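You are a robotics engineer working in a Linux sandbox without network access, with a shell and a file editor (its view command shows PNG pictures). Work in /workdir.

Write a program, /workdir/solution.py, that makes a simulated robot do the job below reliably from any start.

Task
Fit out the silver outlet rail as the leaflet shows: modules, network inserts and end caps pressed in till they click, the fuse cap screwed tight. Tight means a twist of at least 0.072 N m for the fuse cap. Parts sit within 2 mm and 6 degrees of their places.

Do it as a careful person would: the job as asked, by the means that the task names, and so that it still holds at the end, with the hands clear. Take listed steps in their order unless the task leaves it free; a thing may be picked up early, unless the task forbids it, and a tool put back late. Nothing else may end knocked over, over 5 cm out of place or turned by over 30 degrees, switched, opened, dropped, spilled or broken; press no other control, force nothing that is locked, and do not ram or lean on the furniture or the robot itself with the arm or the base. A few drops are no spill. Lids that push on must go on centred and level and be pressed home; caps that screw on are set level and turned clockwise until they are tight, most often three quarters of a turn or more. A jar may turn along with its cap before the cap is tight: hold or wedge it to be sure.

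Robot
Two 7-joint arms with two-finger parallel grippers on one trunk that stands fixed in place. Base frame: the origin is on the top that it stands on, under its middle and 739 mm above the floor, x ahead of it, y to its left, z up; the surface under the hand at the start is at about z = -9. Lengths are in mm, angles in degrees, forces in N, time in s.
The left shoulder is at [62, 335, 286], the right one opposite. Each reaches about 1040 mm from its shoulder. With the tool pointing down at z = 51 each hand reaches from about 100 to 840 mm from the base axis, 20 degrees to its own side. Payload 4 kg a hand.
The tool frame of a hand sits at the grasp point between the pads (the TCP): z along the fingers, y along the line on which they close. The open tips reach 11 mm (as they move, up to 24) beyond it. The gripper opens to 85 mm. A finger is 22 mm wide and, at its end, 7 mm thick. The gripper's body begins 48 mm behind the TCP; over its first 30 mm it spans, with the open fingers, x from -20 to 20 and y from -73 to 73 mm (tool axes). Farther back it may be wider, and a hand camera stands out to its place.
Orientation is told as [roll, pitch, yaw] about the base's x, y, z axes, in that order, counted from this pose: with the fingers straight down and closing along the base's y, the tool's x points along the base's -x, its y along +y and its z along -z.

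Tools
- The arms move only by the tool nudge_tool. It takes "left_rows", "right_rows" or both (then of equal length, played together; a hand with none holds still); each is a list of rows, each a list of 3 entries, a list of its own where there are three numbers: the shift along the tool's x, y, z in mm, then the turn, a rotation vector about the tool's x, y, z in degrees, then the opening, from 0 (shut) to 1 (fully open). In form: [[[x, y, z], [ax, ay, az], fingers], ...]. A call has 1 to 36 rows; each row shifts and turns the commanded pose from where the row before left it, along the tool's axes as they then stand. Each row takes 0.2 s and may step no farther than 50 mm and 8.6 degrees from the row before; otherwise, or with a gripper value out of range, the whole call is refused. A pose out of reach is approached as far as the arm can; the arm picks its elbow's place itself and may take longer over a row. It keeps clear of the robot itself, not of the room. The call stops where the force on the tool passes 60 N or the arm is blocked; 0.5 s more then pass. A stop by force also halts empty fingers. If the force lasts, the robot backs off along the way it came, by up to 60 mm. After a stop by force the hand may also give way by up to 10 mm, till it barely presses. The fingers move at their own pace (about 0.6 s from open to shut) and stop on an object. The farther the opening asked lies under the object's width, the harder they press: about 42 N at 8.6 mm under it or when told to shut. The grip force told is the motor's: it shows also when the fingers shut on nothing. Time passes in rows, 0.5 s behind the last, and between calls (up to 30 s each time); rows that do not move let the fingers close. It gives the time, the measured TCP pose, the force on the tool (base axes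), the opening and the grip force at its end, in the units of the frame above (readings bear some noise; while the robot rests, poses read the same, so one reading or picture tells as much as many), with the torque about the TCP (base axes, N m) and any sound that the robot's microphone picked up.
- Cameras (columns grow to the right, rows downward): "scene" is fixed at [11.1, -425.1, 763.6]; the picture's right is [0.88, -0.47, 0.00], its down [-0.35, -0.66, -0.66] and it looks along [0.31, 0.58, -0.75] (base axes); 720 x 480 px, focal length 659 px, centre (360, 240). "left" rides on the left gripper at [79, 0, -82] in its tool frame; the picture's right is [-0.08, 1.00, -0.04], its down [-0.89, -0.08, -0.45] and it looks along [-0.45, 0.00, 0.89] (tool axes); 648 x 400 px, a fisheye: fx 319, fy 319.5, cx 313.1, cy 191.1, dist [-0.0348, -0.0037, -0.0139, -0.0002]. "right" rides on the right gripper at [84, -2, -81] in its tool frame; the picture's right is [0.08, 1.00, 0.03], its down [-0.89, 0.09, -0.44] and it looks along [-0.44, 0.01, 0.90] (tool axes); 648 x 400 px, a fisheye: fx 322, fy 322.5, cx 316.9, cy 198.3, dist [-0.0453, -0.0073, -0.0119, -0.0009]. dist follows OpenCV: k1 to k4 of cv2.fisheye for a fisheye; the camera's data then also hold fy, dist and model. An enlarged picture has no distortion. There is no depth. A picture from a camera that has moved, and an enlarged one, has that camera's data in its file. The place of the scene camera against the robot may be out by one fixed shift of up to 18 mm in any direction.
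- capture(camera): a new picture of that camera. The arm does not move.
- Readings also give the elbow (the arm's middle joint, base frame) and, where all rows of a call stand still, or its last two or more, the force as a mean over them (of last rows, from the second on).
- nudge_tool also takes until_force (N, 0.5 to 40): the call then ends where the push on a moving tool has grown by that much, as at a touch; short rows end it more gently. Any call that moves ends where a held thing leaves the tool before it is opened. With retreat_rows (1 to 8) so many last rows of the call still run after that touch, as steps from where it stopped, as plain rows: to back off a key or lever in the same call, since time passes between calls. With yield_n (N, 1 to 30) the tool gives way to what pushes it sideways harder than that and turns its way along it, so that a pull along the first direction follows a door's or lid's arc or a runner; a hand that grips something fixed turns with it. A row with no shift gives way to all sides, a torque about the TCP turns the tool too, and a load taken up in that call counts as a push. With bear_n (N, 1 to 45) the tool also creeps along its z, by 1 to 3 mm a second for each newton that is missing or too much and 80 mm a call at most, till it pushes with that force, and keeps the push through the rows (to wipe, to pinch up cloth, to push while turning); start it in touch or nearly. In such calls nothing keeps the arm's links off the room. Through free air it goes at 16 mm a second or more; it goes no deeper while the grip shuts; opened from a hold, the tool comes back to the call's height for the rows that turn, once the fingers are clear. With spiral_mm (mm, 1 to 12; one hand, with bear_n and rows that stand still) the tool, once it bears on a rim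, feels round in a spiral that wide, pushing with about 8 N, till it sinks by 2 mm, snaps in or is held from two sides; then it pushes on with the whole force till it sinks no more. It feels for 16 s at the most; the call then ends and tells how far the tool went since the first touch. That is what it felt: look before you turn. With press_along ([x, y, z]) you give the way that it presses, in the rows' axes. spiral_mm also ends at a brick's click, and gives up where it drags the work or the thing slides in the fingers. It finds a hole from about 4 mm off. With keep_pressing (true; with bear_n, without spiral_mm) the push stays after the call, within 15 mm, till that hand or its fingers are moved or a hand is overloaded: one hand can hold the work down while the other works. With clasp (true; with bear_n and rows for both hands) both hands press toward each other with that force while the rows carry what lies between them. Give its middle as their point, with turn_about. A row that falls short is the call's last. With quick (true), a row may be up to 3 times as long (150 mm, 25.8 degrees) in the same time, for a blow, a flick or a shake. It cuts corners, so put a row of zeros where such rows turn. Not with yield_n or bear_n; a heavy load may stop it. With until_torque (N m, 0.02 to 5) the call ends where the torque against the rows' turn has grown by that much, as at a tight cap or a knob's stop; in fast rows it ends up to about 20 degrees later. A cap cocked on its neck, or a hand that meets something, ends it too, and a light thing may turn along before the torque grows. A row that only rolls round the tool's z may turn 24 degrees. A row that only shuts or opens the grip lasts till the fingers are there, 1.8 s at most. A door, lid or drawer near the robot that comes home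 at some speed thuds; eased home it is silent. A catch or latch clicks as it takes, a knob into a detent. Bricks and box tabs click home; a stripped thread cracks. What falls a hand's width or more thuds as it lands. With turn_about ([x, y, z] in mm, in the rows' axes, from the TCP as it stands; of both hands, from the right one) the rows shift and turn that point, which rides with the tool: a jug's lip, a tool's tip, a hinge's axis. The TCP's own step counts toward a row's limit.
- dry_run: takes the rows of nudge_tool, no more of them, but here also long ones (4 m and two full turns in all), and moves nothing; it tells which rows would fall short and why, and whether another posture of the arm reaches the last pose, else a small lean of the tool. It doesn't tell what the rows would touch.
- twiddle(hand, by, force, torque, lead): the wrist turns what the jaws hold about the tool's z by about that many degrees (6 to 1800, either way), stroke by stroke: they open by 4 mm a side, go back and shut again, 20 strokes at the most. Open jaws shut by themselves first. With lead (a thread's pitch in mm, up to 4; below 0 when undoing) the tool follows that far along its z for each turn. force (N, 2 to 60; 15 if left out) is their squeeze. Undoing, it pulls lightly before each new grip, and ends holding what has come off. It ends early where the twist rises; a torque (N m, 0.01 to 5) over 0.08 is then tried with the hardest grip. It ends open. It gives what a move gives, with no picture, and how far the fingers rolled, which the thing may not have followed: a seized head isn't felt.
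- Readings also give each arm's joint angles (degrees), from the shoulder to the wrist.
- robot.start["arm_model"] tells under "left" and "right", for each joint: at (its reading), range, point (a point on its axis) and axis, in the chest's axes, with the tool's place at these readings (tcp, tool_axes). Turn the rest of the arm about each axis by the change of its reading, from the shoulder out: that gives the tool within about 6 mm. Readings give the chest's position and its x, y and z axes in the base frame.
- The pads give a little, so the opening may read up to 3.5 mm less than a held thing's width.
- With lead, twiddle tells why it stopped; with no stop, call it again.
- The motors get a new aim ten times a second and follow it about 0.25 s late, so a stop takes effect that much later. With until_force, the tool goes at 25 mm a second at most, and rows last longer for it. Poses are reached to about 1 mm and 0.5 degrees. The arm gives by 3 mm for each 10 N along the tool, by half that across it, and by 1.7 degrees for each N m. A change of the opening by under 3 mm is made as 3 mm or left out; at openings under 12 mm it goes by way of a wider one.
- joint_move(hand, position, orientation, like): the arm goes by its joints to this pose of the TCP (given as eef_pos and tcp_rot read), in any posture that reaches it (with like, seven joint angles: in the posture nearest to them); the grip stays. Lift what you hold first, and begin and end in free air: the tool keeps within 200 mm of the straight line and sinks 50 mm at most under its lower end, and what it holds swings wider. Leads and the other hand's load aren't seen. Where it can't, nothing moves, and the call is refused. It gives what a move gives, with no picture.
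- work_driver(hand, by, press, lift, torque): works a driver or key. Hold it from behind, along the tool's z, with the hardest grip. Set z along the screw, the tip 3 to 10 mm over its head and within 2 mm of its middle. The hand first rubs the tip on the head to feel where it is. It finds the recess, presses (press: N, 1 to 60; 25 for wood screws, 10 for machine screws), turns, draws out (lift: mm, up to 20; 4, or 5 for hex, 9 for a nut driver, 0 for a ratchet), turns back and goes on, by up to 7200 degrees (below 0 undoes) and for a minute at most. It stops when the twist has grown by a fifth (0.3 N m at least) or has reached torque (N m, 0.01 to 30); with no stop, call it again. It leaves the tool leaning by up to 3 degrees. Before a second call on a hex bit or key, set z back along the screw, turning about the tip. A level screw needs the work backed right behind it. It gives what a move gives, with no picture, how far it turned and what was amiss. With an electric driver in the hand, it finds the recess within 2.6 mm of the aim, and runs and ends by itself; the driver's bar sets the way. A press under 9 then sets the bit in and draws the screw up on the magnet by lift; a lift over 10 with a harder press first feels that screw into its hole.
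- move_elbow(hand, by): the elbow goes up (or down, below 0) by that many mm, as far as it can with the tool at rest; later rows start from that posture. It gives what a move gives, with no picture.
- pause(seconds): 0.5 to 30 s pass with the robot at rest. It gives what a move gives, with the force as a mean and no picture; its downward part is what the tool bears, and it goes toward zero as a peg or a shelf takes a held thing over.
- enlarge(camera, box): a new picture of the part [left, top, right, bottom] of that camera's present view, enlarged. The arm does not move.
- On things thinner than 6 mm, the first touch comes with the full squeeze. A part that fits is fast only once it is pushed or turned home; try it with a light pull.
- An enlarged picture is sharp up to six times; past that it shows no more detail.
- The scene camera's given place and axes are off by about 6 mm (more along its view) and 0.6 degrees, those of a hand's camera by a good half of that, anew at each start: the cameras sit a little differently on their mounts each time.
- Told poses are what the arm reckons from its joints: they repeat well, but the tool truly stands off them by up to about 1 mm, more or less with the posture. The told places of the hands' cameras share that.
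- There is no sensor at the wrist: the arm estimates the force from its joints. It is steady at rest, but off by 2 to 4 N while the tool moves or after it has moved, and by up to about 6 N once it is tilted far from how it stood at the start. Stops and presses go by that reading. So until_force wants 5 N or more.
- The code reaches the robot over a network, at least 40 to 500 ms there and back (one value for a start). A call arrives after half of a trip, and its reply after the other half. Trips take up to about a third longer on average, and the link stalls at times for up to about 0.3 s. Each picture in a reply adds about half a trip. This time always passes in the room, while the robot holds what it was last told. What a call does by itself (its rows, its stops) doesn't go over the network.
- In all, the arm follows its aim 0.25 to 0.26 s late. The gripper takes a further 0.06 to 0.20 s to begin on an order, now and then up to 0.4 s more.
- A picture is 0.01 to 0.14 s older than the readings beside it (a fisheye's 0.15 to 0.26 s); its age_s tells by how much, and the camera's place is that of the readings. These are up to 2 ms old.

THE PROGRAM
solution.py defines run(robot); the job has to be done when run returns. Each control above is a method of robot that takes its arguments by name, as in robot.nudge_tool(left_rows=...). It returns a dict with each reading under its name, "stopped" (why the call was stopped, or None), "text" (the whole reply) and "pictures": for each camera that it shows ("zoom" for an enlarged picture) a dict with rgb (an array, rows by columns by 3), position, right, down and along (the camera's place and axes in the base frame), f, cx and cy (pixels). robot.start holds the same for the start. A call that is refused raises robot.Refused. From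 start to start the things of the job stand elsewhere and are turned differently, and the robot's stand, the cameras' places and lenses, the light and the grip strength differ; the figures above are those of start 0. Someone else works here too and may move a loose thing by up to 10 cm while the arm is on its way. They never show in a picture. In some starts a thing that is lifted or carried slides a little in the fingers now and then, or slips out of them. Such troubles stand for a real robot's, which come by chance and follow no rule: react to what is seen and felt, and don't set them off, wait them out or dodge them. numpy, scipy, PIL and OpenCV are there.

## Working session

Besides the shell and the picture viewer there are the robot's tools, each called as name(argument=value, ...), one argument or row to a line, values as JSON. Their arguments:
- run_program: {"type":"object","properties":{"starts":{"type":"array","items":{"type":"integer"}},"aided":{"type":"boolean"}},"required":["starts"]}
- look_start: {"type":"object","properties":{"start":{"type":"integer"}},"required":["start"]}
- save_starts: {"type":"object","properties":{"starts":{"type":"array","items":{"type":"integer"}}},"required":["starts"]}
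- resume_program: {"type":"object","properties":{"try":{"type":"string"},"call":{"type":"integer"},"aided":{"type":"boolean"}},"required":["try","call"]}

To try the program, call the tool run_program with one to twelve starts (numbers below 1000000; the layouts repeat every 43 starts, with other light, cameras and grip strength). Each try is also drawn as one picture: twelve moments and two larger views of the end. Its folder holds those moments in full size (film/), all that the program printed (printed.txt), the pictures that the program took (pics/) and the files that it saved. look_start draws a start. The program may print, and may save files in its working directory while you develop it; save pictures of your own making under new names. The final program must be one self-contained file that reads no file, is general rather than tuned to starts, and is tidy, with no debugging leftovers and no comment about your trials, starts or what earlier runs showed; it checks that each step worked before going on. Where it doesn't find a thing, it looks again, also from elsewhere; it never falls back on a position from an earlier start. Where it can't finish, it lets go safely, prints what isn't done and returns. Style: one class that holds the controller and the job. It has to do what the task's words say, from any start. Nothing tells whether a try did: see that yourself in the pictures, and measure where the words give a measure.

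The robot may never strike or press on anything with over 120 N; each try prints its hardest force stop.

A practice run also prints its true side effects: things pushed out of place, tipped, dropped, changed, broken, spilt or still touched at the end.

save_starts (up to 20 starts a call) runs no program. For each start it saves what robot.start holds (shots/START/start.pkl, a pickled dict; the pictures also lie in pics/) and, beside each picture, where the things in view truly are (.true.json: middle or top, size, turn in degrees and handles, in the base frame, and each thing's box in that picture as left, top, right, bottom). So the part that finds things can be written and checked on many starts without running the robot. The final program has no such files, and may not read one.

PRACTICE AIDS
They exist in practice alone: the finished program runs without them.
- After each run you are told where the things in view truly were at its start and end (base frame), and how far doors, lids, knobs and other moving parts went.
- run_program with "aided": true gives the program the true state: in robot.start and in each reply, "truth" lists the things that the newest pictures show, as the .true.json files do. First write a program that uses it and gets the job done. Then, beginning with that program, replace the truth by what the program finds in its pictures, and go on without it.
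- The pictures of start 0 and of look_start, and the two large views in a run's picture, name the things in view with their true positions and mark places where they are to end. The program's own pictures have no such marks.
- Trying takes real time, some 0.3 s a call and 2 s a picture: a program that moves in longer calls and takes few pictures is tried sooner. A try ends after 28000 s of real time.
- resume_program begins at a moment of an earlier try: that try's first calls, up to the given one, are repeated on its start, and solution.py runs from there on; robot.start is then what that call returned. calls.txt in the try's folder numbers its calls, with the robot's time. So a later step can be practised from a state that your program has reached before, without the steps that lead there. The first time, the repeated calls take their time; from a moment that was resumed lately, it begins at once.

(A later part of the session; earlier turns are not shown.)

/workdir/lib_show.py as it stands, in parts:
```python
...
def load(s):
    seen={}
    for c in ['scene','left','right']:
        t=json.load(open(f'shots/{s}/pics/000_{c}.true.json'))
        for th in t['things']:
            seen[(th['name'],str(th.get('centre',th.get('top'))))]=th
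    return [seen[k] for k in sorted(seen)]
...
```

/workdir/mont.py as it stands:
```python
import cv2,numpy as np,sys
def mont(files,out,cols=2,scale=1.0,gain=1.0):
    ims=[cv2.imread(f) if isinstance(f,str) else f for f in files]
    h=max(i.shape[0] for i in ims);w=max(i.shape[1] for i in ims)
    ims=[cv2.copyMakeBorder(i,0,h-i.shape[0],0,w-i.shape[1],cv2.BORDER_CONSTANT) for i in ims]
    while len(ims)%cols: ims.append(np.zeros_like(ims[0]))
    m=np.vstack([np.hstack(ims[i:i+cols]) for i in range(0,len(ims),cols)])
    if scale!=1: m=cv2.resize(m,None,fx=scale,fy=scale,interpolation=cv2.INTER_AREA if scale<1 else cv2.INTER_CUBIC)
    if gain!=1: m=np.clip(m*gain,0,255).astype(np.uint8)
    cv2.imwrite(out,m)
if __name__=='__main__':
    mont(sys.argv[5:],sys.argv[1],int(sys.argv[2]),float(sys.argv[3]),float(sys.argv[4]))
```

View /workdir/v/a.png

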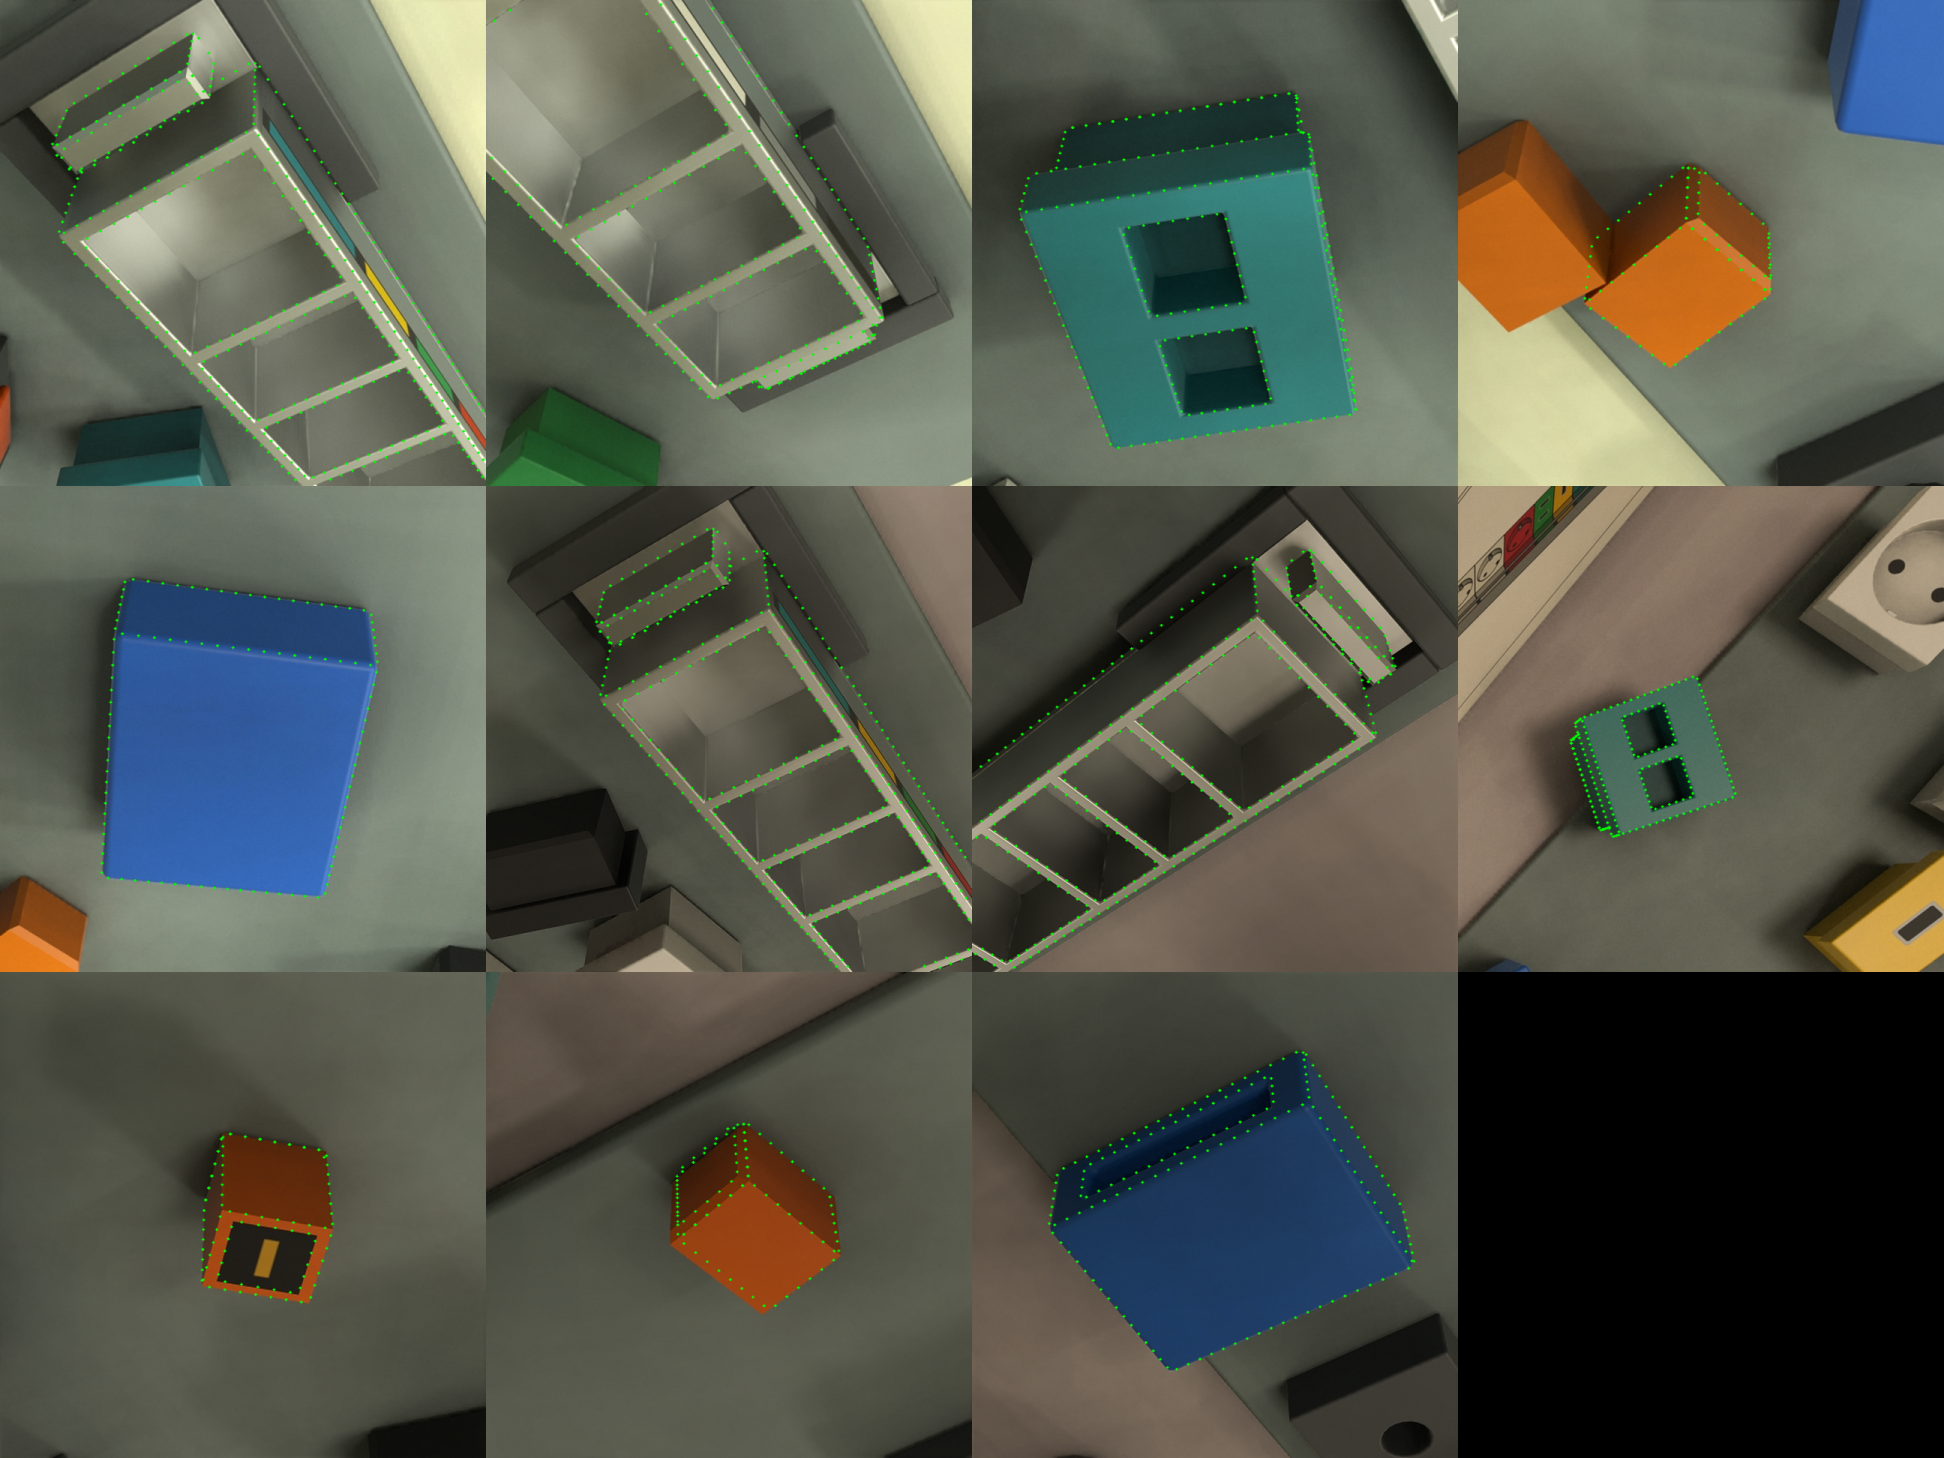

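```bash
cd /workdir
python3 -c "
from mont import mont
P='runs/008_start11/pics/'
mont(['runs/005_start2/pics/002_zoom.png',P+'006_zoom.png','shots/4/pics/000_scene.png','shots/21/pics/000_scene.png'],'v/a.png',2,1,1.4)"
```

```text
(no output)
```

View /workdir/v/a.png

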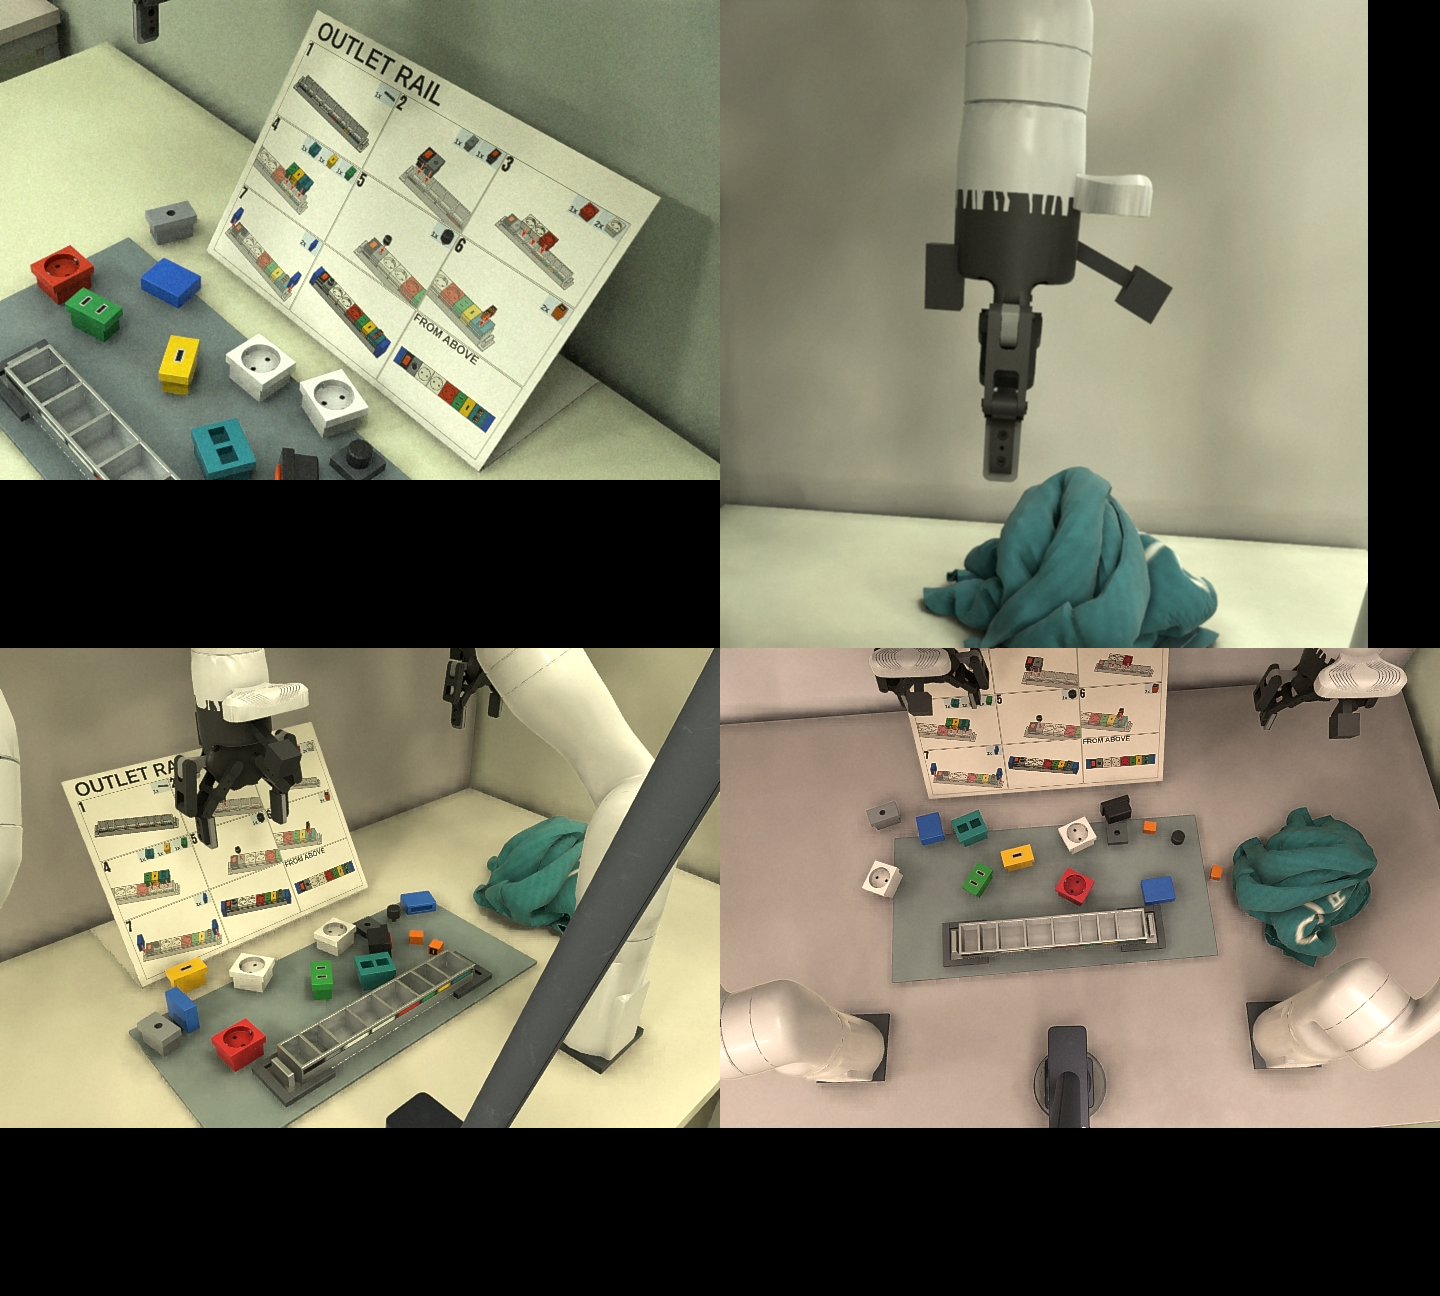

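```bash
cd /workdir && ls && wc -l src/*.py exlib.py dims.py dims2.py && cat src/a_geometry.py
```

```text
dims.py
dims2.py
exlib.py
ld.py
leaf_rect.py
lib_show.py
mont.py
pics
room.py
runs
shots
solution.py
src
start0
v
  104 src/a_geometry.py
   87 src/b_shapes.py
  141 src/c_vision.py
  107 exlib.py
   73 dims.py
   67 dims2.py
  579 total
"""Fits out the outlet rail: eight modules, the fuse cap, two network inserts and two end caps."""
import itertools
from types import SimpleNamespace as Record

import cv2
import numpy as np
from scipy.spatial.transform import Rotation

# ---------------------------------------------------------------------------------------------
# Poses are 4 x 4 matrices in the base frame. Lengths are in mm, angles in degrees.
# ---------------------------------------------------------------------------------------------

X, Y, Z = np.eye(3)
DOWN = np.diag([-1.0, 1.0, -1.0])


def unit(vector):
    return vector / (np.linalg.norm(vector, axis=-1, keepdims=True) + 1e-12)


def turn(vector):
    """The rotation matrix of a rotation vector."""
    return cv2.Rodrigues(np.radians(vector))[0]


def turn_of(matrix):
    """The rotation vector of a rotation matrix."""
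    return Rotation.from_matrix(matrix).as_rotvec(degrees=True)


def angle_between(a, b):
    return float(np.degrees(np.arccos(np.clip(unit(a) @ unit(b), -1, 1))))


def align(a, b):
    """The smallest rotation that takes direction a to direction b."""
    return turn(unit(np.cross(a, b)) * angle_between(a, b))


def frame(place=(0, 0, 0), axes=np.eye(3)):
    pose = np.eye(4)
    pose[:3, :3], pose[:3, 3] = axes, place
    return pose


def inverse(pose):
    return frame(-pose[:3, 3] @ pose[:3, :3], pose[:3, :3].T)


def shifted(pose, shift):
    return frame(pose[:3, 3] + shift, pose[:3, :3])


def apply(pose, points):
    return np.asarray(points) @ pose[:3, :3].T + pose[:3, 3]


def within(pose, points):
    return (np.asarray(points) - pose[:3, 3]) @ pose[:3, :3]


def apart(a, b):
    """The distance and the angle between two poses."""
    cosine = (np.trace(a[:3, :3].T @ b[:3, :3]) - 1) / 2
    return float(np.linalg.norm(a[:3, 3] - b[:3, 3])), float(np.degrees(np.arccos(np.clip(cosine, -1, 1))))


def tool_axes(yaw, tilt=0.0):
    """Fingers down, then leant about the closing line; a positive tilt raises the camera."""
    return turn(Z * yaw) @ DOWN @ turn(Y * tilt)


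def box(low, high, pose=np.eye(4)):
    """A box as the pose of its middle and its half sizes."""
    low, high = np.asarray(low, float), np.asarray(high, float)
    return pose @ frame((low + high) / 2), np.abs(high - low) / 2


def placed(boxes, pose):
    return [(pose @ middle, half) for middle, half in boxes]


def distance_to(boxes, points):
    """Each point's distance from the nearest box, below zero inside one."""
    nearest = np.full(np.shape(points)[:-1], 1e4)
    for middle, half in boxes:
        out = np.abs(within(middle, points)) - half
        gap = np.sqrt((np.maximum(out, 0) ** 2).sum(-1)) + np.minimum(out.max(-1), 0)
        nearest = np.minimum(nearest, gap)
    return nearest


def hidden(boxes, points, eye, grow=0.0):
    """Which points have a box between them and the eye."""
    covered = np.zeros(len(points), bool)
    for middle, half in boxes:
        start = within(middle, eye)
        way = within(middle, points) - start + 1e-9
        one, other = (-half - grow - start) / way, (half + grow - start) / way
        enters, leaves = np.minimum(one, other).max(1), np.maximum(one, other).min(1)
        covered |= (enters < leaves) & (enters < 1) & (leaves > 0)
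    return covered
```

```bash
cd /workdir && cat src/b_shapes.py src/c_vision.py
```

```text
# ---------------------------------------------------------------------------------------------
# The kit's shapes, at size 1. A part stands on z = 0 as it does in the rail, x along the rail.
# ---------------------------------------------------------------------------------------------

def oblong(width, depth, x=0.0, y=0.0):
    return np.array([[1, 1], [-1, 1], [-1, -1], [1, -1]]) * [width / 2, depth / 2] + [x, y]


def disc(diameter, x=0.0, y=0.0):
    angles = np.linspace(0, 2 * np.pi, 24, endpoint=False)
    return np.stack([np.cos(angles), np.sin(angles)], 1) * diameter / 2 + [x, y]


def make_shape(scale, solids, marks=(), spacing=2.5):
    """Sample points along a thing's edges and on its faces, and the boxes that it fills.

    A solid is (colour, lower outline, its height, upper outline, its height). A mark is an
    opening or a print on a face: (colour, outline, height, 1 if it looks up or else -1).
    """
    edges, faces, boxes, cores = [], [], [], []

    def ring(outline, height):
        return np.column_stack([outline, np.full(len(outline), height)]) * scale

    def steps(length):
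        count = max(1, round(length / spacing))
        return (np.arange(count) + 0.5) / count

    def add_edge(a, b, one, other, smooth=False):
        length = np.linalg.norm(b - a)
        along = steps(length)
        edges.extend([*(a + (b - a) * t), *unit(b - a), *one, *other, smooth, length / len(along)] for t in along)

    def inside(outline, point):
        return cv2.pointPolygonTest(np.float32(outline * scale), (float(point[0]), float(point[1])), True)

    def add_face(colour, outline, height, normal, skipped):
        low, size = outline.min(0) * scale, np.ptp(outline, axis=0) * scale
        for u, v in itertools.product(steps(size[0]), steps(size[1])):
            point = low + size * [u, v]
            if inside(outline, point) > 0.8 and all(
                    inside(mark[1], point) < -0.8 for mark in skipped if abs(mark[2] - height) < 1):
                faces.append([*point, height * scale, *normal, COLOURS.index(colour)])

    for colour, lower, foot, upper, top in solids:
        low, high = ring(lower, foot), ring(upper, top)
        sides = unit(np.cross(np.roll(low, -1, 0) - low, high - low))
        for i, side in enumerate(sides):
            j = (i + 1) % len(sides)
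            add_edge(low[i], low[j], side, -Z)
            add_edge(high[i], high[j], side, Z)
            if top - foot > 3.5:
                add_edge(low[i], high[i], side, sides[i - 1], len(sides) > 4)
                for u, v in itertools.product(steps(np.linalg.norm(low[j] - low[i])), steps(top - foot)):
                    point = low[i] + (low[j] - low[i]) * u + (high[i] - low[i]) * v
                    faces.append([*point, *side, COLOURS.index(colour)])
        add_face(colour, lower, foot, -Z, marks)
        add_face(colour, upper, top, Z, marks)
        corners = np.vstack([low, high])
        boxes.append(box(corners.min(0), corners.max(0)))
        narrow = np.minimum(np.ptp(low, axis=0), np.ptp(high, axis=0))[:2] / 2
        for share in ([1, 1],) if len(sides) == 4 else ([0.92, 0.38], [0.7, 0.7], [0.38, 0.92]):
            cores.append((boxes[-1][0], np.append(narrow * share, boxes[-1][1][2])))
    for index, (colour, outline, height, facing) in enumerate(marks):
        corners = ring(outline, height)
        for a, b in zip(corners, np.roll(corners, -1, 0)):
            add_edge(a, b, Z * facing, Z * facing)
        if colour:
            add_face(colour, outline, height, Z * facing, marks[index + 1:])

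    edges, faces = np.array(edges, float), np.array(faces, float)
    faces = faces[distance_to(cores, faces[:, :3] + faces[:, 3:6] * 0.6) > 0]
    low, high = edges[:, :3].min(0), edges[:, :3].max(0)
    return Record(points=edges[:, :3], tangents=edges[:, 3:6], normals=edges[:, 6:12].reshape(-1, 2, 3),
                  smooth=edges[:, 12] > 0, lengths=edges[:, 13], spots=faces[:, :3], facing=faces[:, 3:6],
                  colours=faces[:, 6].astype(int), boxes=boxes, cores=cores, middle=(low + high) / 2,
                  radius=float(np.linalg.norm(high - low)) / 2,
                  corners=np.vstack([ring(*pair) for solid in solids for pair in (solid[1:3], solid[3:5])]))


def prism(colour, outline, foot, top):
    return colour, outline, foot, outline, top


COLOURS = ['red', 'orange', 'yellow', 'green', 'teal', 'blue', 'rocker', 'brass', 'white', 'grey', 'black', 'silver']


# ---------------------------------------------------------------------------------------------
# Seeing: shapes are searched for by their edges, fitted to them, and judged by edges and colours.
# ---------------------------------------------------------------------------------------------

def make_view(picture, camera=None, blind=()):
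    """A picture with its camera's pose and the boxes that block its sight."""
    axes = Rotation.from_matrix(np.column_stack([picture[key] for key in ('right', 'down', 'along')]))
    told = frame(picture['position'], axes.as_matrix())
    return Record(rgb=picture['rgb'], camera=camera, told=told, pose=told, blind=list(blind), cache={},
                  focal=np.array([picture['f'], picture.get('fy', picture['f'])]),
                  centre=np.array([picture['cx'], picture['cy']]) - 0.5, bend=picture.get('dist'))


def project(view, points):
    local = within(view.pose, points)
    if view.bend is None:
        return view.centre + view.focal * local[..., :2] / np.maximum(local[..., 2:], 1.0)
    angle = np.arctan2(np.linalg.norm(local[..., :2], axis=-1, keepdims=True), local[..., 2:]).clip(0, 1.3)
    bent = angle * (1 + sum(k * angle ** (2 * i + 2) for i, k in enumerate(view.bend)))
    return view.centre + view.focal * unit(local[..., :2]) * bent


def in_sight(view, points, screens=()):
    """Which points lie in the picture with nothing known in front of them."""
    pixels, eye = project(view, points), view.pose[:3, 3]
    seen = ((pixels > 3) & (pixels < np.array(view.rgb.shape[1::-1]) - 4)).all(1)
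    seen &= unit(points - eye) @ view.pose[:3, 2] > 0.55
    return seen & ~hidden(view.blind, points, eye) & ~hidden(screens, points, eye, -0.3)


def sample(image, pixels):
    """The image's values at a two-dimensional array of pixel places."""
    return cv2.remap(image, np.float32(pixels), None, cv2.INTER_LINEAR, borderMode=cv2.BORDER_REPLICATE)


def smoothed(view, blur):
    """The picture in logarithmic brightness, so that edges count alike in light and shade."""
    level = max(0, round(2 * np.log2(blur / 0.8)))
    if level not in view.cache:
        view.cache[level] = np.log(cv2.GaussianBlur(np.float32(view.rgb), (0, 0), 0.8 * 2 ** (level / 2)) + 40)
    return view.cache[level]


def facing_edges(shape, eye):
    """Which of a shape's edge points an eye (in the shape's frame) can see."""
    front = np.einsum('ijk,ik->ij', shape.normals, unit(eye - shape.points)) > 0.02
    seen = np.where(shape.smooth, front[:, 0] != front[:, 1], front.any(1))
    return seen & ~hidden(shape.cores, shape.points, eye, -0.4)


def find_edges(shape, pose, view, reach, screens=()):
    """Looks across each visible edge of a shape, up to reach mm, for the edge in the picture.

    Gives the points, the directions in space in which they were tested, how far along these the
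    picture's edges lie, how clear those are (0 to 1) and what length each point stands for.
    """
    eye = view.pose[:3, 3]
    points = apply(pose, shape.points)
    seen = facing_edges(shape, within(pose, eye)) & in_sight(view, points, screens)
    if seen.sum() < 4:
        return None
    points, tangents = points[seen], shape.tangents[seen] @ pose[:3, :3].T
    across = np.cross(unit(points - eye), tangents)
    lengths = shape.lengths[seen] * np.linalg.norm(across, axis=1)
    across = unit(across)
    pixels = project(view, points)
    per_mm, along = project(view, points + across) - pixels, project(view, points + tangents) - pixels
    zoom = float(np.median(np.linalg.norm(per_mm, axis=1)))
    step = max(reach / 10, 0.5 / zoom)
    count = int(np.ceil(reach / step)) + 2
    offsets = np.arange(-count, count + 1) * step
    blur = max(0.8, 0.8 * step * zoom)
    line = pixels[:, None] + per_mm[:, None] * offsets[:, None]
    strips = [sample(smoothed(view, blur), line + along[:, None] * aside) for aside in (-1, -0.5, 0, 0.5, 1)]
    profile = np.mean(strips, 0)
    slope = np.linalg.norm(profile[:, 2:] - profile[:, :-2], axis=2) / (2 * step * zoom)
    skew = np.linalg.norm(strips[3] - strips[1], axis=2)[:, 1:-1]
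    strength = slope * np.hypot(blur, 0.9) * 2.5
    peaks = (slope[:, 1:-1] >= slope[:, :-2]) & (slope[:, 1:-1] > slope[:, 2:])
    clear = np.maximum(strength - skew, 0)[:, 1:-1]
    clear = peaks * clear ** 2 / (clear ** 2 + 0.1 ** 2)
    best = (clear * np.exp(-(offsets[2:-2] / reach) ** 2)).argmax(1)
    rows = np.arange(len(points))
    before, at, after = (slope[rows, best + i] for i in range(3))
    gaps = offsets[best + 2] + step * np.clip(0.5 * (after - before) / (2 * at - before - after + 1e-9), -1, 1)
    return Record(points=points, across=across, gaps=gaps, clear=clear[rows, best], lengths=lengths,
                  zoom=zoom, seen=seen)


def solve_robustly(matrix, gaps, weights, tolerance, spread, drift):
    """Least squares that discounts outliers; each unknown is drawn toward -drift by its spread."""
    step = np.zeros(matrix.shape[1])
    stiffness = 1 / np.square(spread)
    for width in (3, 2, 1, 1):
        trust = weights / (1 + ((gaps - matrix @ step) / (tolerance * width)) ** 2) ** 2 / (3 * tolerance) ** 2
        step = np.linalg.solve((matrix.T * trust) @ matrix + np.diag(stiffness),
                               (matrix.T * trust) @ gaps - stiffness * drift)
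    return step


def motion_rows(found, pivot):
    """How the found gaps close with a shift (mm) and a turn (degrees) about a pivot."""
    return np.hstack([found.across, np.radians(np.cross(found.points - pivot, found.across))])


def moved(pose, step, pivot):
    spin = turn(step[3:6])
    return frame(pivot + step[:3] + spin @ (pose[:3, 3] - pivot), spin @ pose[:3, :3])


def fit_pose(shape, pose, views, reaches, spread, axes=np.eye(3), screens=()):
    """Draws a shape onto the pictures' edges.

    spread tells how far it may well be off along and about the given axes. Each camera may be
    a little off too.
    """
    size = 6 + 3 * len(views)
    spread = np.concatenate([spread, np.full(size - 6, 0.3 if len(views) > 1 else 0.001)])
    drift, basis = np.zeros(size), np.kron(np.eye(2), axes)
    slack = drift[6:].reshape(-1, 3)
    for reach in reaches:
        pivot = apply(pose, shape.middle)
        blocks, gaps, weights = [], [], []
        for i, view in enumerate(views):
            found = find_edges(shape, shifted(pose, slack[i]), view, reach, screens)
            if found:
                block = np.zeros((len(found.gaps), size))
                block[:, :6] = motion_rows(found, pivot) @ basis
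                block[:, 6 + 3 * i:9 + 3 * i] = found.across
                blocks.append(block)
                gaps.append(found.gaps)
                weights.append(found.clear * found.lengths)
        if not blocks:
            break
        step = solve_robustly(np.vstack(blocks), np.concatenate(gaps), np.concatenate(weights),
                              reach / 3, spread, drift)
        drift += step
        pose = moved(pose, basis @ step[:6], pivot)
    return pose, slack
```

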